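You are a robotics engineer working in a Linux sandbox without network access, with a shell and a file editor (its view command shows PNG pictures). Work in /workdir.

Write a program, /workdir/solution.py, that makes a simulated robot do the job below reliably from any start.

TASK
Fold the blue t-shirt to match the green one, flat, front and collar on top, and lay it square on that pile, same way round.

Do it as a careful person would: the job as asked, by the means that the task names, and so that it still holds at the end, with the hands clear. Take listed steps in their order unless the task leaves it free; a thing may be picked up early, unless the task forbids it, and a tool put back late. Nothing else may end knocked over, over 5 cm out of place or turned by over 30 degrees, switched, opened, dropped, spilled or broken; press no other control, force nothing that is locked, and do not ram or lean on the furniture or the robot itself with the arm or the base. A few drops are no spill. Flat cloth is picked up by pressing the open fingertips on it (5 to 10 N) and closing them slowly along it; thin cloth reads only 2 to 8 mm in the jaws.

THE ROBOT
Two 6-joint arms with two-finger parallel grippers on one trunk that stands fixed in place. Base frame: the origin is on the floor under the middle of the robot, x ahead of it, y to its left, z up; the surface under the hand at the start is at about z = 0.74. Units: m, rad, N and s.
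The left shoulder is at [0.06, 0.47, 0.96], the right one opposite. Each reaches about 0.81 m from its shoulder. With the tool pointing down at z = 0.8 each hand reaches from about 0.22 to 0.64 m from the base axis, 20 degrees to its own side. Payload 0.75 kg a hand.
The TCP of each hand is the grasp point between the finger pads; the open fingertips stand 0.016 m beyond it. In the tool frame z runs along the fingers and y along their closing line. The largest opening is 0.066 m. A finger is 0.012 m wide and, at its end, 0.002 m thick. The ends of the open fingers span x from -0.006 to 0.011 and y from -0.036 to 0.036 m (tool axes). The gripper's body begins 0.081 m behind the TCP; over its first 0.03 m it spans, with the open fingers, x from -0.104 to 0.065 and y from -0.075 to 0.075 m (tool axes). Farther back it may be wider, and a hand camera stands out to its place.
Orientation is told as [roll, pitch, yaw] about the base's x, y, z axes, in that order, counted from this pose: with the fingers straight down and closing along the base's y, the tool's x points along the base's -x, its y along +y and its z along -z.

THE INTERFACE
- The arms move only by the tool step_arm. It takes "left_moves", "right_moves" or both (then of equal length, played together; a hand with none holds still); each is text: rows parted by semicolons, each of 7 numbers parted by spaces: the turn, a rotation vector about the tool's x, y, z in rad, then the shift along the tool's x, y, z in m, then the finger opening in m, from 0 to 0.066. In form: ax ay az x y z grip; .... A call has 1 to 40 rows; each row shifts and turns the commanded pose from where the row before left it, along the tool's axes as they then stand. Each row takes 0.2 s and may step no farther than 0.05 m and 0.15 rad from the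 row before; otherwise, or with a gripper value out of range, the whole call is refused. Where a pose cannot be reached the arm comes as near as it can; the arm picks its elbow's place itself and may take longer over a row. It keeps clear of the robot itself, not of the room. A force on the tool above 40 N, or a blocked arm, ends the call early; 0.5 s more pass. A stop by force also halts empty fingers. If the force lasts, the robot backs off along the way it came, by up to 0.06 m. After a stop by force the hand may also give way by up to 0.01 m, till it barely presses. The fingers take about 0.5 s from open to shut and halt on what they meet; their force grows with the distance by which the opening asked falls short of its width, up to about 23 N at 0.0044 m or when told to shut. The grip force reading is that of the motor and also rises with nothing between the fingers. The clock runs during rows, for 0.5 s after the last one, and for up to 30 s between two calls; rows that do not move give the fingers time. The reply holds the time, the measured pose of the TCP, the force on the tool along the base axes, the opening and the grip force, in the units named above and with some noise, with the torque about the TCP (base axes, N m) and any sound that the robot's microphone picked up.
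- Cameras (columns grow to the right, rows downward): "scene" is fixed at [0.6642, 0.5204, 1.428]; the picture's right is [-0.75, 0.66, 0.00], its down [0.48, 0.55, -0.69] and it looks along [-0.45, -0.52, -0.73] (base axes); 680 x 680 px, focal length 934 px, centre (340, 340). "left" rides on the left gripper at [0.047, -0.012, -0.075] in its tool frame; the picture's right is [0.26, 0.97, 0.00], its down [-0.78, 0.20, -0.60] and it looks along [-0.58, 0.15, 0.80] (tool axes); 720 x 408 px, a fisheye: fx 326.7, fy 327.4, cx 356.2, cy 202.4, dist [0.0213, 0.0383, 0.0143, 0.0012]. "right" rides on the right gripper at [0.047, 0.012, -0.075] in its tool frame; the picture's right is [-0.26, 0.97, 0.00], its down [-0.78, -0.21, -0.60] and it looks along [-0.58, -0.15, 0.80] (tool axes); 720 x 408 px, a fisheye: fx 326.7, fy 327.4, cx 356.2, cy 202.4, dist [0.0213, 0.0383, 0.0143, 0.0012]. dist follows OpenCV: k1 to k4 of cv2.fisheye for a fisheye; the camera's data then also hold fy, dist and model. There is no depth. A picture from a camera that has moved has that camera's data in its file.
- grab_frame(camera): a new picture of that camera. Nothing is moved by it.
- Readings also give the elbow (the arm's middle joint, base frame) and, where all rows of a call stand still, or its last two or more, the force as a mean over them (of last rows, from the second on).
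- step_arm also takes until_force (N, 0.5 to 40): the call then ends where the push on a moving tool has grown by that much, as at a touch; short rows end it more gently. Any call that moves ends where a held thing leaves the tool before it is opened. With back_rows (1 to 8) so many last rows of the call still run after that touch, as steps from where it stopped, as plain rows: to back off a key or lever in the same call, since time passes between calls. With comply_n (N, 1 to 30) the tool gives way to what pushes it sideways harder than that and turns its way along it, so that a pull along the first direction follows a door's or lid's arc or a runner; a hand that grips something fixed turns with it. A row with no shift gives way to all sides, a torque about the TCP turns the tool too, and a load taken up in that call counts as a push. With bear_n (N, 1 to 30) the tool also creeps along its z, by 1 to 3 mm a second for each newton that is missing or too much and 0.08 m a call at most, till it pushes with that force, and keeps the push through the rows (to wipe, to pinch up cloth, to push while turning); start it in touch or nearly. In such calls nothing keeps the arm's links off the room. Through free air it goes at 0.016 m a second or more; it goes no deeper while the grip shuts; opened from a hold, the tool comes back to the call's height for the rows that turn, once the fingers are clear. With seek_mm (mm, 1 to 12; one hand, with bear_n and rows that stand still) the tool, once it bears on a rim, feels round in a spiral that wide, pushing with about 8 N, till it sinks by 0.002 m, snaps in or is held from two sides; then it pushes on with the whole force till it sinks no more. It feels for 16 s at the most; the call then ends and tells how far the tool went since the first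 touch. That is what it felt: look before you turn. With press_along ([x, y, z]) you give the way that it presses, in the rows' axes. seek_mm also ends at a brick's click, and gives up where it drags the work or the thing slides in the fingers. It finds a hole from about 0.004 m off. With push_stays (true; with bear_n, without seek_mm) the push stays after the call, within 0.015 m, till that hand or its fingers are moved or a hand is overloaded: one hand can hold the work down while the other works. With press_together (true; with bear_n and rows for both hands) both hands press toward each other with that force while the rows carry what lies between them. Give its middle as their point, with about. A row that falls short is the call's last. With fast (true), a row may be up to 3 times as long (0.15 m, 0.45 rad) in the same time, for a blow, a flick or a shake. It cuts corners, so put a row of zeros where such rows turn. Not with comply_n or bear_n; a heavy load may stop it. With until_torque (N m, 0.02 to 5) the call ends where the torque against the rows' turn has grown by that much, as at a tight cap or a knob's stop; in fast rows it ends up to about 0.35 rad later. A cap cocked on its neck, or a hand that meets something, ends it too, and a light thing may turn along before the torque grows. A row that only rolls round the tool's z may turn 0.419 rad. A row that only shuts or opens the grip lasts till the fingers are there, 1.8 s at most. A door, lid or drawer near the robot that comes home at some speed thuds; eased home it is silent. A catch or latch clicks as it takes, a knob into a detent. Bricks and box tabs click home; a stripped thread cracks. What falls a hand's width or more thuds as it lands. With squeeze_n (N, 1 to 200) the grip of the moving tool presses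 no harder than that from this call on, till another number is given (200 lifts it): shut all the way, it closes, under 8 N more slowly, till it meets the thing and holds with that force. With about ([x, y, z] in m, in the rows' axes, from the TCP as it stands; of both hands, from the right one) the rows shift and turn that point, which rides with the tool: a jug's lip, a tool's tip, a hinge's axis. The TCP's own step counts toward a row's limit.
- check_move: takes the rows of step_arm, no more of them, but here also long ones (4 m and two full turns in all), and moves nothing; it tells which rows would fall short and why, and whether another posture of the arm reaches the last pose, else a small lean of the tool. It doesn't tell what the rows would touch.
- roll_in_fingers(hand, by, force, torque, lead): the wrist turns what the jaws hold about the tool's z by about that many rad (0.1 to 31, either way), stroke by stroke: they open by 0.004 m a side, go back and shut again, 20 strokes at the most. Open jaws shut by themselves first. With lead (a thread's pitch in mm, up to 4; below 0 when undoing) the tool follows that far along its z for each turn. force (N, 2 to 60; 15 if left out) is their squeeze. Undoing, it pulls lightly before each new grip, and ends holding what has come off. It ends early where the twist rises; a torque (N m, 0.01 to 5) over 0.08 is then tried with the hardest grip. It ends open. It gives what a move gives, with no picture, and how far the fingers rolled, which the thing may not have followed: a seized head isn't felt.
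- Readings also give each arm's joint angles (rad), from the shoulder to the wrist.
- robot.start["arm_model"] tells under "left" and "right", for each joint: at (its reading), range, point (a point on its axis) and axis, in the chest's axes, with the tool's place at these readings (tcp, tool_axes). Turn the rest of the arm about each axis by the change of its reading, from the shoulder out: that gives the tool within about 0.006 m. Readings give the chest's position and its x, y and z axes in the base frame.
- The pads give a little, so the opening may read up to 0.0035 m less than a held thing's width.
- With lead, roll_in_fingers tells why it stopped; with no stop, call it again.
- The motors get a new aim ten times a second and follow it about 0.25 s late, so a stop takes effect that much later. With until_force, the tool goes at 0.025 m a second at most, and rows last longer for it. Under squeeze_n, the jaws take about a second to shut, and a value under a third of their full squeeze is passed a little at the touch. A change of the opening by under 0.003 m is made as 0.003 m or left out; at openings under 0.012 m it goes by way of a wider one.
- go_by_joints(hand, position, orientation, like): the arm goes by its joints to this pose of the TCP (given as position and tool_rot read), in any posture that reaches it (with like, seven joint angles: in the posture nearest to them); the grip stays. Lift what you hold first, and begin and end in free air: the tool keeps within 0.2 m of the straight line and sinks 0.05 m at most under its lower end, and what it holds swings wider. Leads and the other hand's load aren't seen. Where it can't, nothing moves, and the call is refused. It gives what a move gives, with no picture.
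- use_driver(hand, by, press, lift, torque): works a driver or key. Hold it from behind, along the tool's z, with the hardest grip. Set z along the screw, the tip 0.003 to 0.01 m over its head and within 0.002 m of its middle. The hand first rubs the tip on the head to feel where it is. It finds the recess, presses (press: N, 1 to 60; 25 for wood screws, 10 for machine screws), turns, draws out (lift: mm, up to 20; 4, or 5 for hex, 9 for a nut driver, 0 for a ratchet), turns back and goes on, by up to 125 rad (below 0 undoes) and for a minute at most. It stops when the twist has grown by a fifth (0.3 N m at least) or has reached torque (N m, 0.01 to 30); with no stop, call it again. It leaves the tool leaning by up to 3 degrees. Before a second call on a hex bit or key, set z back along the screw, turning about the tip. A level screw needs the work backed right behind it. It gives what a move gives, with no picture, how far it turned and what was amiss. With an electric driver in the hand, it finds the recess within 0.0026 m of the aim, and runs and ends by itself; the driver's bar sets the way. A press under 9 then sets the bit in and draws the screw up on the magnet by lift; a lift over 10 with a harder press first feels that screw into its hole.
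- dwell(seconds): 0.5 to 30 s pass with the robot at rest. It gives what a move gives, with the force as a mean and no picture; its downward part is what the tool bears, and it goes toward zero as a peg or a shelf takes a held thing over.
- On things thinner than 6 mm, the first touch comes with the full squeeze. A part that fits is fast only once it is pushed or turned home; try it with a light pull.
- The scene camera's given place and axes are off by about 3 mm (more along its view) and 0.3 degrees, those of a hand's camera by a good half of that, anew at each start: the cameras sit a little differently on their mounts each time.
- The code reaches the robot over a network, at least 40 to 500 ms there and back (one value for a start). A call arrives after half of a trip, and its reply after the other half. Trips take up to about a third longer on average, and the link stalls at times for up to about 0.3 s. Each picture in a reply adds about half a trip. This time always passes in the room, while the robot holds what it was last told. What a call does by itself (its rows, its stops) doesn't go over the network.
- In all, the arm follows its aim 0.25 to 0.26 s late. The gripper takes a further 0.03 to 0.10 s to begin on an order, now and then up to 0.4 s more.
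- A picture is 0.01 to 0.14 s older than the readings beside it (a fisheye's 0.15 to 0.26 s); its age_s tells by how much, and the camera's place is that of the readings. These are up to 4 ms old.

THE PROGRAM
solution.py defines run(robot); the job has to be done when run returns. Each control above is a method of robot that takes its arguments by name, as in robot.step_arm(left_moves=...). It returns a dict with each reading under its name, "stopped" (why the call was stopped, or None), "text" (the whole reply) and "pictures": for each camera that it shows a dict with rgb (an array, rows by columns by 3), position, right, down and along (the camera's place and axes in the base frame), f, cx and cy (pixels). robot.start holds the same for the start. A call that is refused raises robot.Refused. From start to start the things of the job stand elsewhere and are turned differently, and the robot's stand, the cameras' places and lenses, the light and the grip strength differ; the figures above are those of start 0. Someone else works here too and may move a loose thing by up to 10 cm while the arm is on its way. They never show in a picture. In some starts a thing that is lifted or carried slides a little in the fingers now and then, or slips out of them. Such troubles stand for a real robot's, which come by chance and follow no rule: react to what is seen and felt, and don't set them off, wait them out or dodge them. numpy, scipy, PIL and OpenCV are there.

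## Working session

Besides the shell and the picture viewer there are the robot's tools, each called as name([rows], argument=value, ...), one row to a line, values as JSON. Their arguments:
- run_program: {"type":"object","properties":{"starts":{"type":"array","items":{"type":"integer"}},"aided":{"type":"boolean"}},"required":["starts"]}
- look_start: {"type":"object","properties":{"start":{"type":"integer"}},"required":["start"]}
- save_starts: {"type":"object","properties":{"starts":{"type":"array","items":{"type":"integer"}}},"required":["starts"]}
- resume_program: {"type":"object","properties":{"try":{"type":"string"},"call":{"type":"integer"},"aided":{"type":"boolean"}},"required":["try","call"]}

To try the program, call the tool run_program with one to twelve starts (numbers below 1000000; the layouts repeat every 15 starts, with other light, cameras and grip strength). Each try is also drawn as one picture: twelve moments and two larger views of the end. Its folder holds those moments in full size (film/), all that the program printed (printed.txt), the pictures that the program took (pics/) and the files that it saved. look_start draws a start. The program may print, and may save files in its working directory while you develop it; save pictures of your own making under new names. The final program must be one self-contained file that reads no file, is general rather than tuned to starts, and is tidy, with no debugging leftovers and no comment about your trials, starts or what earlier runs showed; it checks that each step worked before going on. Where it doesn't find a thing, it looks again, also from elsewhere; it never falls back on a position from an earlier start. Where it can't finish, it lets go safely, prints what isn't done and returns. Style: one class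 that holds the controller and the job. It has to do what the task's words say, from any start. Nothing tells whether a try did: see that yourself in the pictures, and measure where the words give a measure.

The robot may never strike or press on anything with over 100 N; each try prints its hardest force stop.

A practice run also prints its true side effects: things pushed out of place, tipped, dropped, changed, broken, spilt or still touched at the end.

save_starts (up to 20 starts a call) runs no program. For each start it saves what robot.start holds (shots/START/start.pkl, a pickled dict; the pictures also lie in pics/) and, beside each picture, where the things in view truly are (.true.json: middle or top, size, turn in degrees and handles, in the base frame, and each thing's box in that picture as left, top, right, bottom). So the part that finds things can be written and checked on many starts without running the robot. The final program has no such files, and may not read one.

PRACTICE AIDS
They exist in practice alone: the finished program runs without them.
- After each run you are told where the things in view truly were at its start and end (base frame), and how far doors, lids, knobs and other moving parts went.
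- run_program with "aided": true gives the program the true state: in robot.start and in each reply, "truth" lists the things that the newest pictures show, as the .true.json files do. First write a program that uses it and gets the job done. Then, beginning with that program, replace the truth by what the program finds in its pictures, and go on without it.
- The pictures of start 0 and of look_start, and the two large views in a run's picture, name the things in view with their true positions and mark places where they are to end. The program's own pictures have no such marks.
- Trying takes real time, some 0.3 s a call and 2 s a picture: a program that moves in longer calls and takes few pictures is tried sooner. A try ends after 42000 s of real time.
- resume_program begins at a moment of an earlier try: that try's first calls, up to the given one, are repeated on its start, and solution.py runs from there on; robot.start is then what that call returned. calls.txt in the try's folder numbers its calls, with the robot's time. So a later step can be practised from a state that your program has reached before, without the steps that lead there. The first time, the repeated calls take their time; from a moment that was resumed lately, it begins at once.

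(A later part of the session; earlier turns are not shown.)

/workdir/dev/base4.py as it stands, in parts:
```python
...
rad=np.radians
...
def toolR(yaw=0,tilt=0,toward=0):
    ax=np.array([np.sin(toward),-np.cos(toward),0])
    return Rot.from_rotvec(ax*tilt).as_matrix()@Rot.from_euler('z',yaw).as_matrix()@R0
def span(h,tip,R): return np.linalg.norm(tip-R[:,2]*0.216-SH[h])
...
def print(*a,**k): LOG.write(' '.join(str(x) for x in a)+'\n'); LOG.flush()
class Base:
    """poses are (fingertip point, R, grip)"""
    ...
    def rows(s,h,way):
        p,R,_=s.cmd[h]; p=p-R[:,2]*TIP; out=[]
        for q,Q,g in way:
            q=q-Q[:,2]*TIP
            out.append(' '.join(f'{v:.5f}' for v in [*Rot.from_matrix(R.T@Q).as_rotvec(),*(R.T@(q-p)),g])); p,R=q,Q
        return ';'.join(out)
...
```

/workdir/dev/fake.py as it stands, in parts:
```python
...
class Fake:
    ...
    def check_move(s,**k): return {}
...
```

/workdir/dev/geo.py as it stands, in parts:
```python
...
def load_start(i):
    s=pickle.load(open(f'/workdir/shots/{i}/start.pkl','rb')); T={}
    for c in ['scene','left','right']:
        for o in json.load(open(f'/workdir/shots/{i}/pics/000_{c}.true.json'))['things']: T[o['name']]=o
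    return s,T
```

View /tmp/a.png

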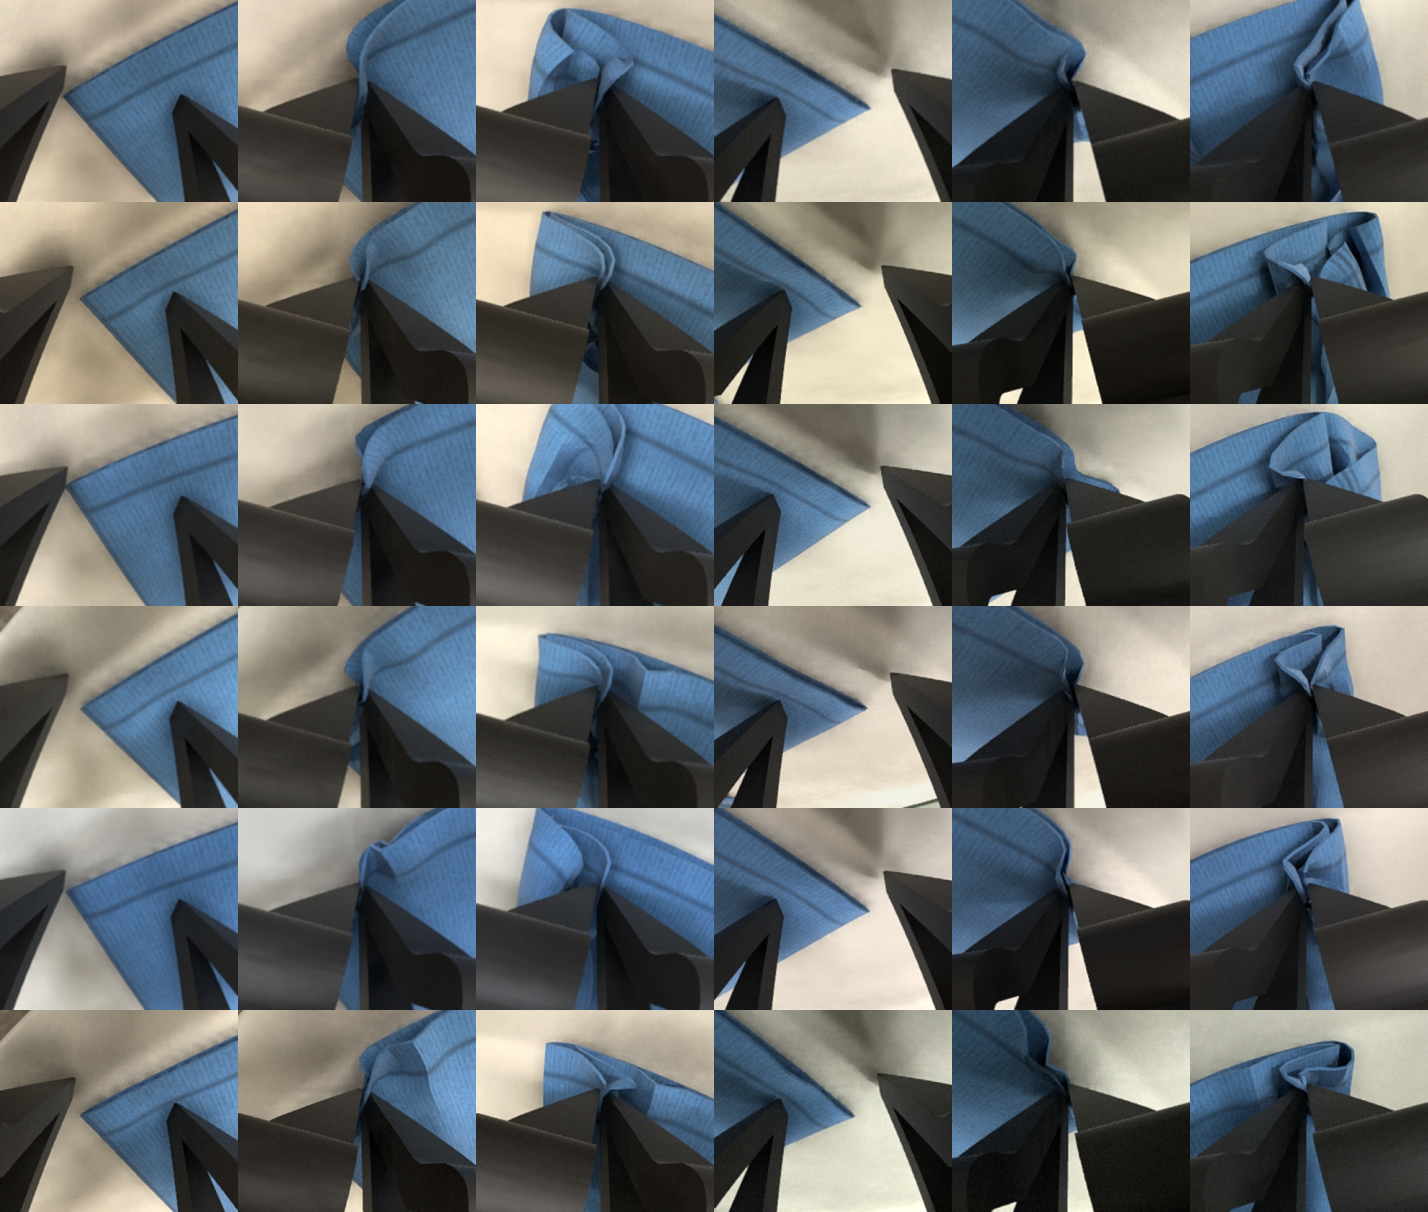

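```bash
cd /workdir/dev && cat > p1.py <<'E'
def run(robot):
    b=Base(robot); h='left'; first=True
    for y in (0.09,0.02,-0.05,-0.14):
        for yaw in (0,-25,-45,-65,-90):
            for t in (-30,-15,0,15,30):
                R=toolR(rad(yaw),rad(t),rad(yaw)); xs=np.arange(0.33,0.165,-0.005)
                xs=[x for x in xs if span(h,np.array([x,y,0.729]),R)<0.6]
                if not xs: continue
                way=[(np.array([xs[0],y,0.9]),R,0.05)]+[(np.array([x,y,0.729]),R,0.05) for x in xs]
                r=robot.check_move(left_moves=b.rows(h,way))
                if first: print({k:v for k,v in r.items() if k!='pictures'}); first=False
                print(y,yaw,t,round(xs[0],3),'|',r['text'][:260].replace('\n',' '))
E
cat base4.py p1.py > ../solution.py
```

```text
(no output)
```

run_program(starts=[10], aided=true)

```text
start 10: the program ran to its end; ended at 6 s after 79 calls; force stops 0; side effects: none; picture: runs/008_start10/film.png
truly, at the start (base frame, m): blue t-shirt middle [0.453, 0.169, 0.742], its own corners (two of the hem, then the upper outer ends) [[0.184, 0.075, 0.742], [0.278, 0.395, 0.742], [0.635, 0.379, 0.743], [0.491, -0.105, 0.743]], the middle of its top edge [0.647, 0.112, 0.742], 100% lying open; folded green t-shirt middle [0.421, -0.257, 0.771], turned -89.0 degrees; folded red t-shirt middle [0.42, -0.266, 0.75], turned -92.0 degrees
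truly, at the end (base frame, m): blue t-shirt middle [0.453, 0.169, 0.742], its own corners (two of the hem, then the upper outer ends) [[0.184, 0.075, 0.742], [0.278, 0.395, 0.742], [0.635, 0.379, 0.743], [0.491, -0.105, 0.743]], the middle of its top edge [0.647, 0.112, 0.742], 100% lying open; folded green t-shirt middle [0.421, -0.257, 0.771], turned -89.0 degrees; folded red t-shirt middle [0.42, -0.266, 0.75], turned -92.0 degrees
```

```bash
cd /workdir/runs; d=$(ls -d 008*); head -c 1500 $d/log.txt; echo; wc -l $d/log.txt
```

```text
{'stopped': None, 'text': "left hand would fall short: row 33, 34 (row 33: the arm would meet the robot's body; short by 0.003 m and 0.0 rad; no clear posture reaches the last pose from here; it does with the tool turned by [-0.157, 0.192, 0.087] rad about the base axes)", 'left hand would fall short': "row 33, 34 (row 33: the arm would meet the robot's body; short by 0.003 m and 0.0 rad; no clear posture reaches the last pose from here; it does with the tool turned by [-0.157, 0.192, 0.087] rad about the base axes)", 'truth': [{'name': 'blue t-shirt', 'centre': [0.453, 0.169, 0.742], 'corners': [[0.635, 0.379, 0.743], [0.278, 0.395, 0.742], [0.184, 0.075, 0.742], [0.491, -0.105, 0.743]], 'top_z': 0.748, 'own_corners': [[0.184, 0.075, 0.742], [0.278, 0.395, 0.742], [0.635, 0.379, 0.743], [0.491, -0.105, 0.743]], 'lies_open': 1.0, 'neck': [0.647, 0.112, 0.742]}, {'name': 'folded green t-shirt', 'centre': [0.421, -0.257, 0.771], 'size': [0.189, 0.229, 0.021], 'yaw': -89.0, 'tilt': 0, 'foot_top_z': [0.761, 0.782]}, {'name': 'folded red t-shirt', 'centre': [0.42, -0.266, 0.75], 'size': [0.189, 0.229, 0.021], 'yaw': -92.0, 'tilt': 0, 'foot_top_z': [0.738, 0.762]}]}
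0.09 0 -30 0.33 | left hand would fall short: row 33, 34 (row 33: the arm would meet the robot's body; short by 0.003 m and 0.0 rad; no clear posture reaches the last pose from here; it does with the tool turned by [-0.157, 0.192, 0.087] rad about the base axes)
0.09 0 -15 0.33 | left hand would fall short: row 28, 29, 
80 008_start10/log.txt
```

```bash
cd /workdir/runs; python3 - <<'E'
import re
D={}
for l in open('008_start10/log.txt').read().split('\n')[1:]:
    if not l: continue
    a,t=l.split('|',1); y,yaw,ti,x0=map(float,a.split())
    m=re.search(r'short: row ([\d, ]+)',t); why=re.search(r'\(row (\d+): ([^;]*)',t)
    rows=[int(v) for v in m.group(1).replace(',',' ').split()] if m else []
    rows=[r for r in rows if r>1]
    D.setdefault((y,yaw),[]).append(f"t{ti:+.0f}: {x0:.3f}>{x0-0.005*(rows[0]-3):.3f} {why.group(2)[-7:] if why else ''}" if rows else f"t{ti:+.0f}: {x0:.3f} ok {t[:0]}")
for k,v in D.items(): print(k,' | '.join(v))
E
```

```text
(0.09, 0.0) t-30: 0.330>0.180 's body | t-15: 0.330>0.205 's body | t+0: 0.330>0.335 her arm | t+15: 0.330>0.335 her arm | t+30: 0.330>0.335 her arm
(0.09, -25.0) t-30: 0.330>0.235 her arm | t-15: 0.330>0.335 her arm | t+0: 0.330>0.335 her arm | t+15: 0.330>0.335 her arm | t+30: 0.330>0.275 's body
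(0.09, -45.0) t-30: 0.330>0.335 her arm | t-15: 0.330>0.335 her arm | t+0: 0.330>0.335 her arm | t+15: 0.330>0.255 her arm | t+30: 0.330>0.275 's body
(0.09, -65.0) t-30: 0.330>0.335 her arm | t-15: 0.330>0.335 her arm | t+0: 0.330>0.335 her arm | t+15: 0.330>0.260 her arm | t+30: 0.330>0.270 's body
(0.09, -90.0) t-30: 0.330>0.335 her arm | t-15: 0.330>0.335 her arm | t+0: 0.330>0.335 her arm | t+15: 0.330>0.250 's body | t+30: 0.330>0.250 's body
(0.02, 0.0) t-30: 0.330>0.255 her arm | t-15: 0.330>0.335 her arm | t+0: 0.330>0.335 her arm | t+15: 0.330>0.335 her arm | t+30: 0.330>0.335 her arm
(0.02, -25.0) t-30: 0.295>0.300 her arm | t-15: 0.330>0.335 her arm | t+0: 0.330>0.335 her arm | t+15: 0.330>0.335 her arm | t+30: 0.330>0.335 her arm
(0.02, -45.0) t-30: 0.265>0.270 her arm | t-15: 0.330>0.335 her arm | t+0: 0.330>0.335 her arm | t+15: 0.330>0.335 her arm | t+30: 0.330>0.335 her arm
(0.02, -65.0) t-30: 0.250>0.255 her arm | t-15: 0.330>0.335 her arm | t+0: 0.330>0.335 her arm | t+15: 0.330>0.335 her arm | t+30: 0.330>0.335 her arm
(0.02, -90.0) t-30: 0.275>0.280 her arm | t-15: 0.330>0.335 her arm | t+0: 0.330>0.335 her arm | t+15: 0.330>0.335 her arm | t+30: 0.330>0.250 's body
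(-0.05, 0.0) t-30: 0.245>0.250 her arm | t-15: 0.300>0.305 her arm | t+0: 0.330>0.335 her arm | t+15: 0.330>0.335 her arm | t+30: 0.330>0.335 her arm
(-0.05, -25.0) t-15: 0.260>0.265 her arm | t+0: 0.330>0.335 her arm | t+15: 0.330>0.335 her arm | t+30: 0.330>0.335 her arm
(-0.05, -45.0) t-15: 0.235>0.240 her arm | t+0: 0.330>0.335 her arm | t+15: 0.330>0.335 her arm | t+30: 0.330>0.335 her arm
(-0.05, -65.0) t-15: 0.220>0.225 her arm | t+0: 0.330>0.335 her arm | t+15: 0.330>0.335 her arm | t+30: 0.330>0.335 her arm
(-0.05, -90.0) t-15: 0.225>0.230 her arm | t+0: 0.330>0.335 her arm | t+15: 0.330>0.335 her arm | t+30: 0.330>0.335 her arm
(-0.14, -25.0) t+15: 0.235>0.240 her arm | t+30: 0.330>0.335 her arm
(-0.14, -45.0) t+15: 0.280>0.285 her arm | t+30: 0.330>0.335 her arm
(-0.14, -65.0) t+15: 0.295>0.300 her arm | t+30: 0.330>0.335 her arm
(-0.14, -90.0) t+15: 0.285>0.290 her arm | t+30: 0.330>0.335 her arm
```

```bash
cd /workdir/dev && sed -i "s/b=Base(robot); h='left'; first=True/b=Base(robot); h='left'; first=False; b.through([({'right':(np.array([0.42,-0.45,1.05]),toolR(),0.066)},0.046)])/" p1.py && cat base4.py p1.py > ../solution.py
```

```text
(no output)
```

run_program(starts=[10], aided=true)

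```text
start 10: the program ran to its end; ended at 9 s after 80 calls; force stops 0; side effects: none; picture: runs/009_start10/film.png
truly, at the start (base frame, m): blue t-shirt middle [0.453, 0.169, 0.742], its own corners (two of the hem, then the upper outer ends) [[0.184, 0.075, 0.742], [0.278, 0.395, 0.742], [0.635, 0.379, 0.743], [0.491, -0.105, 0.743]], the middle of its top edge [0.647, 0.112, 0.742], 100% lying open; folded green t-shirt middle [0.421, -0.257, 0.771], turned -89.0 degrees; folded red t-shirt middle [0.42, -0.266, 0.75], turned -92.0 degrees
truly, at the end (base frame, m): blue t-shirt middle [0.453, 0.169, 0.742], its own corners (two of the hem, then the upper outer ends) [[0.184, 0.075, 0.742], [0.278, 0.395, 0.742], [0.635, 0.379, 0.743], [0.491, -0.105, 0.743]], the middle of its top edge [0.647, 0.112, 0.742], 100% lying open; folded green t-shirt middle [0.421, -0.257, 0.771], turned -89.0 degrees; folded red t-shirt middle [0.42, -0.266, 0.75], turned -92.0 degrees
```

```bash
cd /workdir/runs; python3 - <<'E'
import re
D={}
for l in open('009_start10/log.txt').read().split('\n'):
    if not l: continue
    a,t=l.split('|',1); y,yaw,ti,x0=map(float,a.split())
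    m=re.search(r'short: row ([\d, ]+)',t); why=re.search(r'\(row (\d+): ([^;]*)',t)
    rows=[int(v) for v in m.group(1).replace(',',' ').split()] if m else []
    rows=[r for r in rows if r>1]
    D.setdefault((y,yaw),[]).append(f"t{ti:+.0f}: {x0-0.005*(rows[0]-3):.3f}{'*' if rows[0]==2 else ''}{'' if why and 'body' in why.group(2) else '?'}" if rows else f"t{ti:+.0f}: ok")
for k,v in D.items(): print(k,' | '.join(v))
E
```

```text
(0.09, 0.0) t-30: 0.180 | t-15: 0.205 | t+0: 0.240 | t+15: 0.260 | t+30: 0.280
(0.09, -25.0) t-30: 0.190 | t-15: 0.210 | t+0: 0.235 | t+15: 0.260 | t+30: 0.275
(0.09, -45.0) t-30: 0.210 | t-15: 0.220 | t+0: 0.235 | t+15: 0.255 | t+30: 0.275
(0.09, -65.0) t-30: 0.225 | t-15: 0.235 | t+0: 0.245 | t+15: 0.260 | t+30: 0.270
(0.09, -90.0) t-30: 0.250 | t-15: 0.250 | t+0: 0.250 | t+15: 0.250 | t+30: 0.250
(0.02, 0.0) t-30: 0.180 | t-15: 0.205 | t+0: 0.240 | t+15: 0.260 | t+30: 0.280
(0.02, -25.0) t-30: 0.300*? | t-15: 0.210 | t+0: 0.235 | t+15: 0.260 | t+30: 0.275
(0.02, -45.0) t-30: 0.270*? | t-15: 0.220 | t+0: 0.235 | t+15: 0.255 | t+30: 0.275
(0.02, -65.0) t-30: 0.255*? | t-15: 0.235 | t+0: 0.245 | t+15: 0.260 | t+30: 0.270
(0.02, -90.0) t-30: 0.280*? | t-15: 0.250 | t+0: 0.250 | t+15: 0.250 | t+30: 0.250
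(-0.05, 0.0) t-30: 0.250*? | t-15: 0.305*? | t+0: 0.240 | t+15: 0.260 | t+30: 0.280
(-0.05, -25.0) t-15: 0.265*? | t+0: 0.235 | t+15: 0.260 | t+30: 0.275
(-0.05, -45.0) t-15: 0.240*? | t+0: 0.235 | t+15: 0.255 | t+30: 0.275
(-0.05, -65.0) t-15: 0.225*? | t+0: 0.245 | t+15: 0.260 | t+30: 0.270
(-0.05, -90.0) t-15: 0.230*? | t+0: 0.250 | t+15: 0.250 | t+30: 0.250
(-0.14, -25.0) t+15: 0.240*? | t+30: 0.335*?
(-0.14, -45.0) t+15: 0.285*? | t+30: 0.275
(-0.14, -65.0) t+15: 0.300*? | t+30: 0.270
(-0.14, -90.0) t+15: 0.290*? | t+30: 0.250
```

```bash
cd /workdir/dev && cat geo.py | head -60; python3 - <<'E'
from geo import *
for i in range(15):
    Ts=[load_start(j)[1] for j in (i,i+15)]; bs=[T['blue'] for T in Ts if 'blue' in T]
    if not bs: print(i,'none'); continue
    b=bs[0]; c=np.array(b['own_corners'])[:,:2]; n=np.array(b['neck'])[:2]; m=(c[0]+c[1])/2
    print(i,m.round(3),round(np.degrees(np.arctan2(*(n-m)[::-1])),1),'Rhem',c[0],'Rcuff',c[3],'d',np.linalg.norm(c[3]-[0.06,-0.47]).round(3),len(bs))
E
```

```text
import numpy as np, cv2, pickle, json
from scipy.spatial.transform import Rotation as Rot
def camR(p): return np.array([p['right'],p['down'],p['along']],float).T
def project(p,P,R=None,C=None):
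    R=camR(p) if R is None else R
    C=np.array(p['position']) if C is None else C
    q=(np.asarray(P,float)-C)@R
    if p.get('model')=='fisheye':
        r=np.hypot(q[...,0],q[...,1])+1e-12; th=np.arctan2(r,q[...,2]); k=p['dist']; t2=th*th
        d=th*(1+t2*(k[0]+t2*(k[1]+t2*(k[2]+t2*k[3]))))
        return np.stack([p['cx']+p['f']*d*q[...,0]/r,p['cy']+p['fy']*d*q[...,1]/r],-1)
    z=np.where(q[...,2]>1e-3,q[...,2],1e-3)
    return np.stack([p['cx']+p['f']*q[...,0]/z,p['cy']+p['f']*q[...,1]/z],-1)
def rays(p,uv):
    uv=np.asarray(uv,float)
    x=(uv[...,0]-p['cx'])/p['f']; y=(uv[...,1]-p['cy'])/p.get('fy',p['f'])
    if p.get('model')=='fisheye':
        d=np.hypot(x,y)+1e-12; th=d.copy(); k=p['dist']
        for _ in range(8):
            t2=th*th
            th=th-(th*(1+t2*(k[0]+t2*(k[1]+t2*(k[2]+t2*k[3]))))-d)/(1+t2*(3*k[0]+t2*(5*k[1]+t2*(7*k[2]+t2*9*k[3]))))
        return np.stack([np.sin(th)*x/d,np.sin(th)*y/d,np.cos(th)],-1)
    v=np.stack([x,y,np.ones_like(x)],-1); return v/np.linalg.norm(v,axis=-1,keepdims=True)
def onplane(p,uv,z,R=None,C=None):
    R=camR(p) if R is None else R
    C=np.array(p['position']) if C is None else C
    d=rays(p,uv)@R.T
    return C+d*((z-C[2])/d[...,2])[...,None]
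def ortho(p,z=0.742,x=(0.05,1.05),y=(-0.8,0.8),res=0.002,R=None,C=None):
    X,Y=np.meshgrid(np.arange(x[1],x[0],-res),np.arange(y[1],y[0],-res),indexing='ij')
    uv=project(p,np.stack([X,Y,np.full_like(X,z)],-1),R,C).astype(np.float32)
    return cv2.remap(p['rgb'],uv[...,0],uv[...,1],cv2.INTER_LINEAR)
def topx(P,x=(0.05,1.05),y=(-0.8,0.8),res=0.002):
    return (int(round((y[1]-P[1])/res)),int(round((x[1]-P[0])/res)))
def load_start(i):
    s=pickle.load(open(f'/workdir/shots/{i}/start.pkl','rb')); T={}
    for c in ['scene','left','right']:
        for o in json.load(open(f'/workdir/shots/{i}/pics/000_{c}.true.json'))['things']: T[o['name']]=o
    return s,T
0 none
1 none
2 none
3 none
4 none
5 none
6 none
7 none
8 none
9 none
10 none
11 none
12 none
13 none
14 none
```

```bash
cd /workdir/dev && python3 - <<'E'
from geo import *
for i in range(15):
    Ts=[load_start(j)[1] for j in (i,i+15)]; bs=[T['blue t-shirt'] for T in Ts if 'blue t-shirt' in T]
    b=bs[0]; c=np.array(b['own_corners'])[:,:2]; n=np.array(b['neck'])[:2]; m=(c[0]+c[1])/2
    print(i,m.round(3),round(np.degrees(np.arctan2(*(n-m)[::-1])),1),'Rhem',c[0],'Rcuff',c[3],'d',np.linalg.norm(c[3]-[0.06,-0.47]).round(3),len(bs))
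E
```

```text
0 [0.294 0.208] -8.8 Rhem [0.268 0.043] Rcuff [ 0.596 -0.095] d 0.654 2
1 [0.299 0.064] 11.5 Rhem [ 0.332 -0.099] Rcuff [ 0.689 -0.114] d 0.723 2
2 [0.302 0.157] -18.4 Rhem [ 0.25  -0.001] Rcuff [ 0.552 -0.192] d 0.565 2
3 [0.204 0.199] -3.8 Rhem [0.193 0.033] Rcuff [ 0.533 -0.076] d 0.616 2
4 [0.255 0.094] 12.6 Rhem [ 0.291 -0.069] Rcuff [ 0.648 -0.077] d 0.707 2
5 [ 0.196 -0.046] -3.8 Rhem [ 0.185 -0.212] Rcuff [ 0.524 -0.321] d 0.487 2
6 [0.21  0.118] 2.2 Rhem [ 0.216 -0.048] Rcuff [ 0.566 -0.12 ] d 0.615 2
7 [0.2  0.08] -4.6 Rhem [ 0.186 -0.086] Rcuff [ 0.524 -0.2  ] d 0.537 2
8 [0.286 0.176] 4.4 Rhem [0.298 0.01 ] Rcuff [ 0.65 -0.05] d 0.724 2
9 [0.282 0.175] -0.1 Rhem [0.281 0.008] Rcuff [ 0.627 -0.079] d 0.689 2
10 [0.231 0.235] -16.5 Rhem [0.184 0.075] Rcuff [ 0.491 -0.105] d 0.565 2
11 [0.253 0.158] -9.9 Rhem [ 0.224 -0.006] Rcuff [ 0.551 -0.15 ] d 0.586 2
12 [0.272 0.09 ] 5.5 Rhem [ 0.288 -0.075] Rcuff [ 0.641 -0.128] d 0.674 2
13 [0.238 0.24 ] -7.1 Rhem [0.217 0.075] Rcuff [ 0.55  -0.053] d 0.643 2
14 [0.204 0.054] 0.9 Rhem [ 0.206 -0.112] Rcuff [ 0.554 -0.193] d 0.566 2
```

```bash
cd /workdir/runs; grep -A1 SHORT 007_start9/log.txt 007_start8/log.txt 007_start11/log.txt | cut -c1-330; grep -E "^(collar|W0|W1|mv|Cdown|Cpress)" 007_start9/log.txt 007_start21/log.txt| cut -c1-200
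```

```text
007_start9/log.txt:SHORT    t=56.2 w=1759 r tip=[0.682, -0.054, 0.769] err=[-3, 4, 39] rerr=[-0.1, 1.3, 0.2] F=[-0.9, 0.3, 2.1] o=0.044 g=0.1 
007_start9/log.txt-    ['right hand out of reach, approached as far as the arm can: row 4 (row 4: joint 2 at its end (1 is at the shoulder); short by 0.013 m and 0.0 rad)']
--
007_start9/log.txt:SHORT    t=60.7 w=1876 r tip=[0.693, -0.055, 0.78] err=[-2, -11, 53] rerr=[-4.6, 7.0, -0.4] F=[3.4, 1.7, 1.7] o=0.044 g=0.0 
007_start9/log.txt-    ['right hand out of reach, approached as far as the arm can: row 2 (row 2: joint 2 at its end (1 is at the shoulder); short by 0.011 m and 0.052 rad)']
--
007_start9/log.txt:SHORT    t=64.0 w=1951 r tip=[0.693, -0.042, 0.786] err=[-8, 3, 1] rerr=[-0.6, 1.4, 0.3] F=[4.4, 2.8, 1.3] o=0.0661 g=0.1 
007_start9/log.txt-    ['right hand out of reach, approached as far as the arm can: row 2 (row 2: joint 2 at its end (1 is at the shoulder); short by 0.006 m and 0.017 rad)']
--
007_start9/log.txt:SHORT    t=65.8 w=1995 r tip=[0.682, -0.051, 0.754] err=[1, -4, 30] rerr=[-0.0, -0.2, -0.2] F=[-2.3, -1.7, 3.2] o=0.0442 g=0.0 
007_start9/log.txt-    ['right hand out of reach, approached as far as the arm can: row 5 (row 5: joint 2 at its end (1 is at the shoulder); short by 0.009 m and 0.0 rad)']
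--
007_start8/log.txt:SHORT    t=66.5 w=2014 r tip=[0.671, -0.051, 0.762] err=[-1, 2, 32] rerr=[0.0, 1.0, 0.1] F=[0.9, -0.1, 0.8] o=0.0444 g=0.1 
007_start8/log.txt-    ['right hand out of reach, approached as far as the arm can: row 4 (row 4: joint 2 at its end (1 is at the shoulder); short by 0.007 m and 0.0 rad)']
--
007_start11/log.txt:SHORT    t=41.0 w=1835 l tip=[0.281, -0.074, 0.777] err=[-7, 64, -5] rerr=[10.6, 3.4, 0.3] F=[1.1, -3.0, 0.7] o=0.0 g=0.0 stopped in row 5 (left hand): the held thing left the tool; the commanded pose is now the measured one
007_start11/log.txt-    ['stopped in row 5 (left hand): the held thing left the tool; the commanded pose is now the measured one']
007_start11/log.txt:SHORT    t=41.0 w=1835 r tip=[0.552, -0.188, 0.806] err=[-18, 53, -21] rerr=[-0.3, 1.7, 0.5] F=[-2.6, -0.8, -0.5] o=0.0027 g=33.1 stopped in row 5 (left hand): the held thing left the tool; the commanded pose is now the measured one
007_start11/log.txt-    ['stopped in row 5 (left hand): the held thing left the tool; the commanded pose is now the measured one']
--
007_start11/log.txt:SHORT    t=60.2 w=2075 r tip=[0.278, 0.174, 0.747] err=[5, 1, 18] rerr=[-0.2, -1.3, 0.3] F=[-2.5, -9.9, 5.4] o=0.049 g=0.0 
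007_start11/log.txt-    ["right hand out of reach, approached as far as the arm can: row 6 (row 6: the arm would meet the robot's body; short by 0.009 m and 0.0 rad)"]
007_start9/log.txt:mv0      t=47.0 w=1625 l tip=[0.488, 0.022, 0.75] err=[4, -4, 18] rerr=[-1.3, -0.6, 0.2] F=[-6.3, 6.5, 13.9] o=0.0 g=25.1 
007_start9/log.txt:mv0      t=47.0 w=1625 r tip=[0.302, 0.027, 0.748] err=[3, 4, 16] rerr=[1.0, -0.4, -0.4] F=[-3.1, -5.4, 11.2] o=0.0 g=25.7 
007_start9/log.txt:mv1      t=48.2 w=1666 l tip=[0.471, -0.0, 0.75] err=[11, 0, 14] rerr=[-1.4, -1.0, 0.5] F=[3.2, -1.2, 8.3] o=0.0 g=24.8 
007_start9/log.txt:mv1      t=48.2 w=1666 r tip=[0.284, 0.009, 0.748] err=[9, 9, 12] rerr=[1.8, -0.9, -0.4] F=[3.9, 5.2, 9.1] o=0.0 g=25.7 
007_start9/log.txt:collar left [0.67017581 0.08403542] [-35.  40.]
007_start9/log.txt:collar right [ 0.66982427 -0.06396416] [35. 45.]
007_start9/log.txt:Cpress   t=56.2 w=1759 l tip=[0.657, 0.097, 0.751] err=[-1, -1, 21] rerr=[0.2, 0.2, -0.3] F=[-1.4, 0.4, 1.2] o=0.0442 g=0.1 
007_start9/log.txt:Cpress   t=56.2 w=1759 r tip=[0.682, -0.054, 0.769] err=[0, 0, 0] rerr=[0.0, 0.0, 0.0] F=[-0.9, 0.3, 2.1] o=0.044 g=0.1 
007_start9/log.txt:Cdown    t=72.0 w=2237 l tip=[0.272, 0.092, 0.795] err=[5, -1, 20] rerr=[-0.0, -0.4, -0.3] F=[1.5, -4.3, -1.3] o=0.002 g=33.8 
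007_start9/log.txt:Cdown    t=72.0 w=2237 r tip=[0.292, -0.054, 0.766] err=[1, 3, -9] rerr=[-0.2, -0.2, -0.2] F=[3.6, 5.2, -1.1] o=0.0022 g=33.3 
007_start9/log.txt:W00      t=81.9 w=2441 l tip=[0.26, 0.044, 0.766] err=[7, -1, 28] rerr=[-0.6, -1.0, -0.6] F=[4.3, -1.0, 6.4] o=0.0 g=25.1 
007_start9/log.txt:W00      t=81.9 w=2441 r tip=[0.338, -0.049, 0.75] err=[3, 4, 12] rerr=[0.8, -0.8, -0.6] F=[-3.6, -7.0, 17.6] o=0.0 g=25.7 
007_start9/log.txt:W01      t=85.1 w=2592 l tip=[0.425, 0.054, 0.763] err=[-3, -1, 21] rerr=[-0.1, 0.1, 0.2] F=[-7.2, 5.8, 1.3] o=0.0 g=25.8 
007_start9/log.txt:W01      t=85.1 w=2592 r tip=[0.334, -0.026, 0.748] err=[4, 2, 6] rerr=[1.0, -1.2, -0.4] F=[-1.9, -6.8, 10.2] o=0.0 g=25.5 
007_start9/log.txt:W10      t=90.6 w=2696 l tip=[0.33, 0.07, 0.762] err=[4, -1, 24] rerr=[-0.2, -0.6, 0.1] F=[1.3, -0.1, 3.0] o=0.0 g=25.3 
007_start9/log.txt:W10      t=90.6 w=2696 r tip=[0.418, -0.012, 0.751] err=[0, 6, 13] rerr=[0.8, -0.9, -0.3] F=[-5.7, -6.4, 14.6] o=0.0 g=25.7 
007_start9/log.txt:W11      t=94.6 w=2877 l tip=[0.474, 0.066, 0.761] err=[-2, 0, 19] rerr=[-0.0, 0.1, 0.2] F=[-7.9, 6.4, 0.9] o=0.0 g=24.8 
007_start9/log.txt:W11      t=94.6 w=2877 r tip=[0.375, -0.005, 0.749] err=[6, 1, 7] rerr=[0.9, -1.4, -0.5] F=[-1.4, -6.3, 10.2] o=0.0 g=25.5 
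007_start21/log.txt:mv0      t=54.4 w=1892 l tip=[0.466, 0.019, 0.743] err=[2, -3, 11] rerr=[-0.5, -0.4, 0.1] F=[-4.0, 4.5, 7.9] o=0.0 g=19.0 
007_start21/log.txt:mv0      t=54.4 w=1892 r tip=[0.284, 0.031, 0.745] err=[5, 4, 13] rerr=[1.1, -0.6, 0.0] F=[-0.8, -1.4, 7.7] o=0.0 g=18.6 
007_start21/log.txt:mv1      t=55.8 w=1940 l tip=[0.463, -0.002, 0.744] err=[3, -2, 8] rerr=[-0.4, -0.5, 0.2] F=[-6.3, 5.2, 3.6] o=0.0 g=18.2 
007_start21/log.txt:mv1      t=55.8 w=1940 r tip=[0.277, 0.01, 0.745] err=[2, 10, 9] rerr=[1.3, -0.7, 0.2] F=[3.1, 6.7, 6.8] o=0.0 g=19.1 
007_start21/log.txt:collar left [0.65766614 0.08932939] [-35.  36.]
007_start21/log.txt:collar right [ 0.66235393 -0.05859635] [35. 43.]
007_start21/log.txt:Cpress   t=63.9 w=2037 l tip=[0.66, 0.096, 0.75] err=[5, -4, 20] rerr=[-0.9, -1.4, 0.5] F=[-6.9, 3.7, 10.4] o=0.0445 g=0.1 
007_start21/log.txt:Cpress   t=63.9 w=2037 r tip=[0.657, -0.067, 0.749] err=[4, 7, 19] rerr=[1.6, -0.8, -0.1] F=[-9.2, -5.6, 10.3] o=0.0441 g=0.0 
007_start21/log.txt:Cdown    t=70.6 w=2356 l tip=[0.271, 0.073, 0.778] err=[6, -2, 3] rerr=[-0.1, -0.5, -0.2] F=[1.0, -2.2, -0.3] o=0.0042 g=6.3 
007_start21/log.txt:Cdown    t=70.6 w=2356 r tip=[0.264, -0.095, 0.776] err=[1, 3, 1] rerr=[0.5, -0.3, 0.2] F=[1.2, 3.4, -0.8] o=0.0027 g=23.3 
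```

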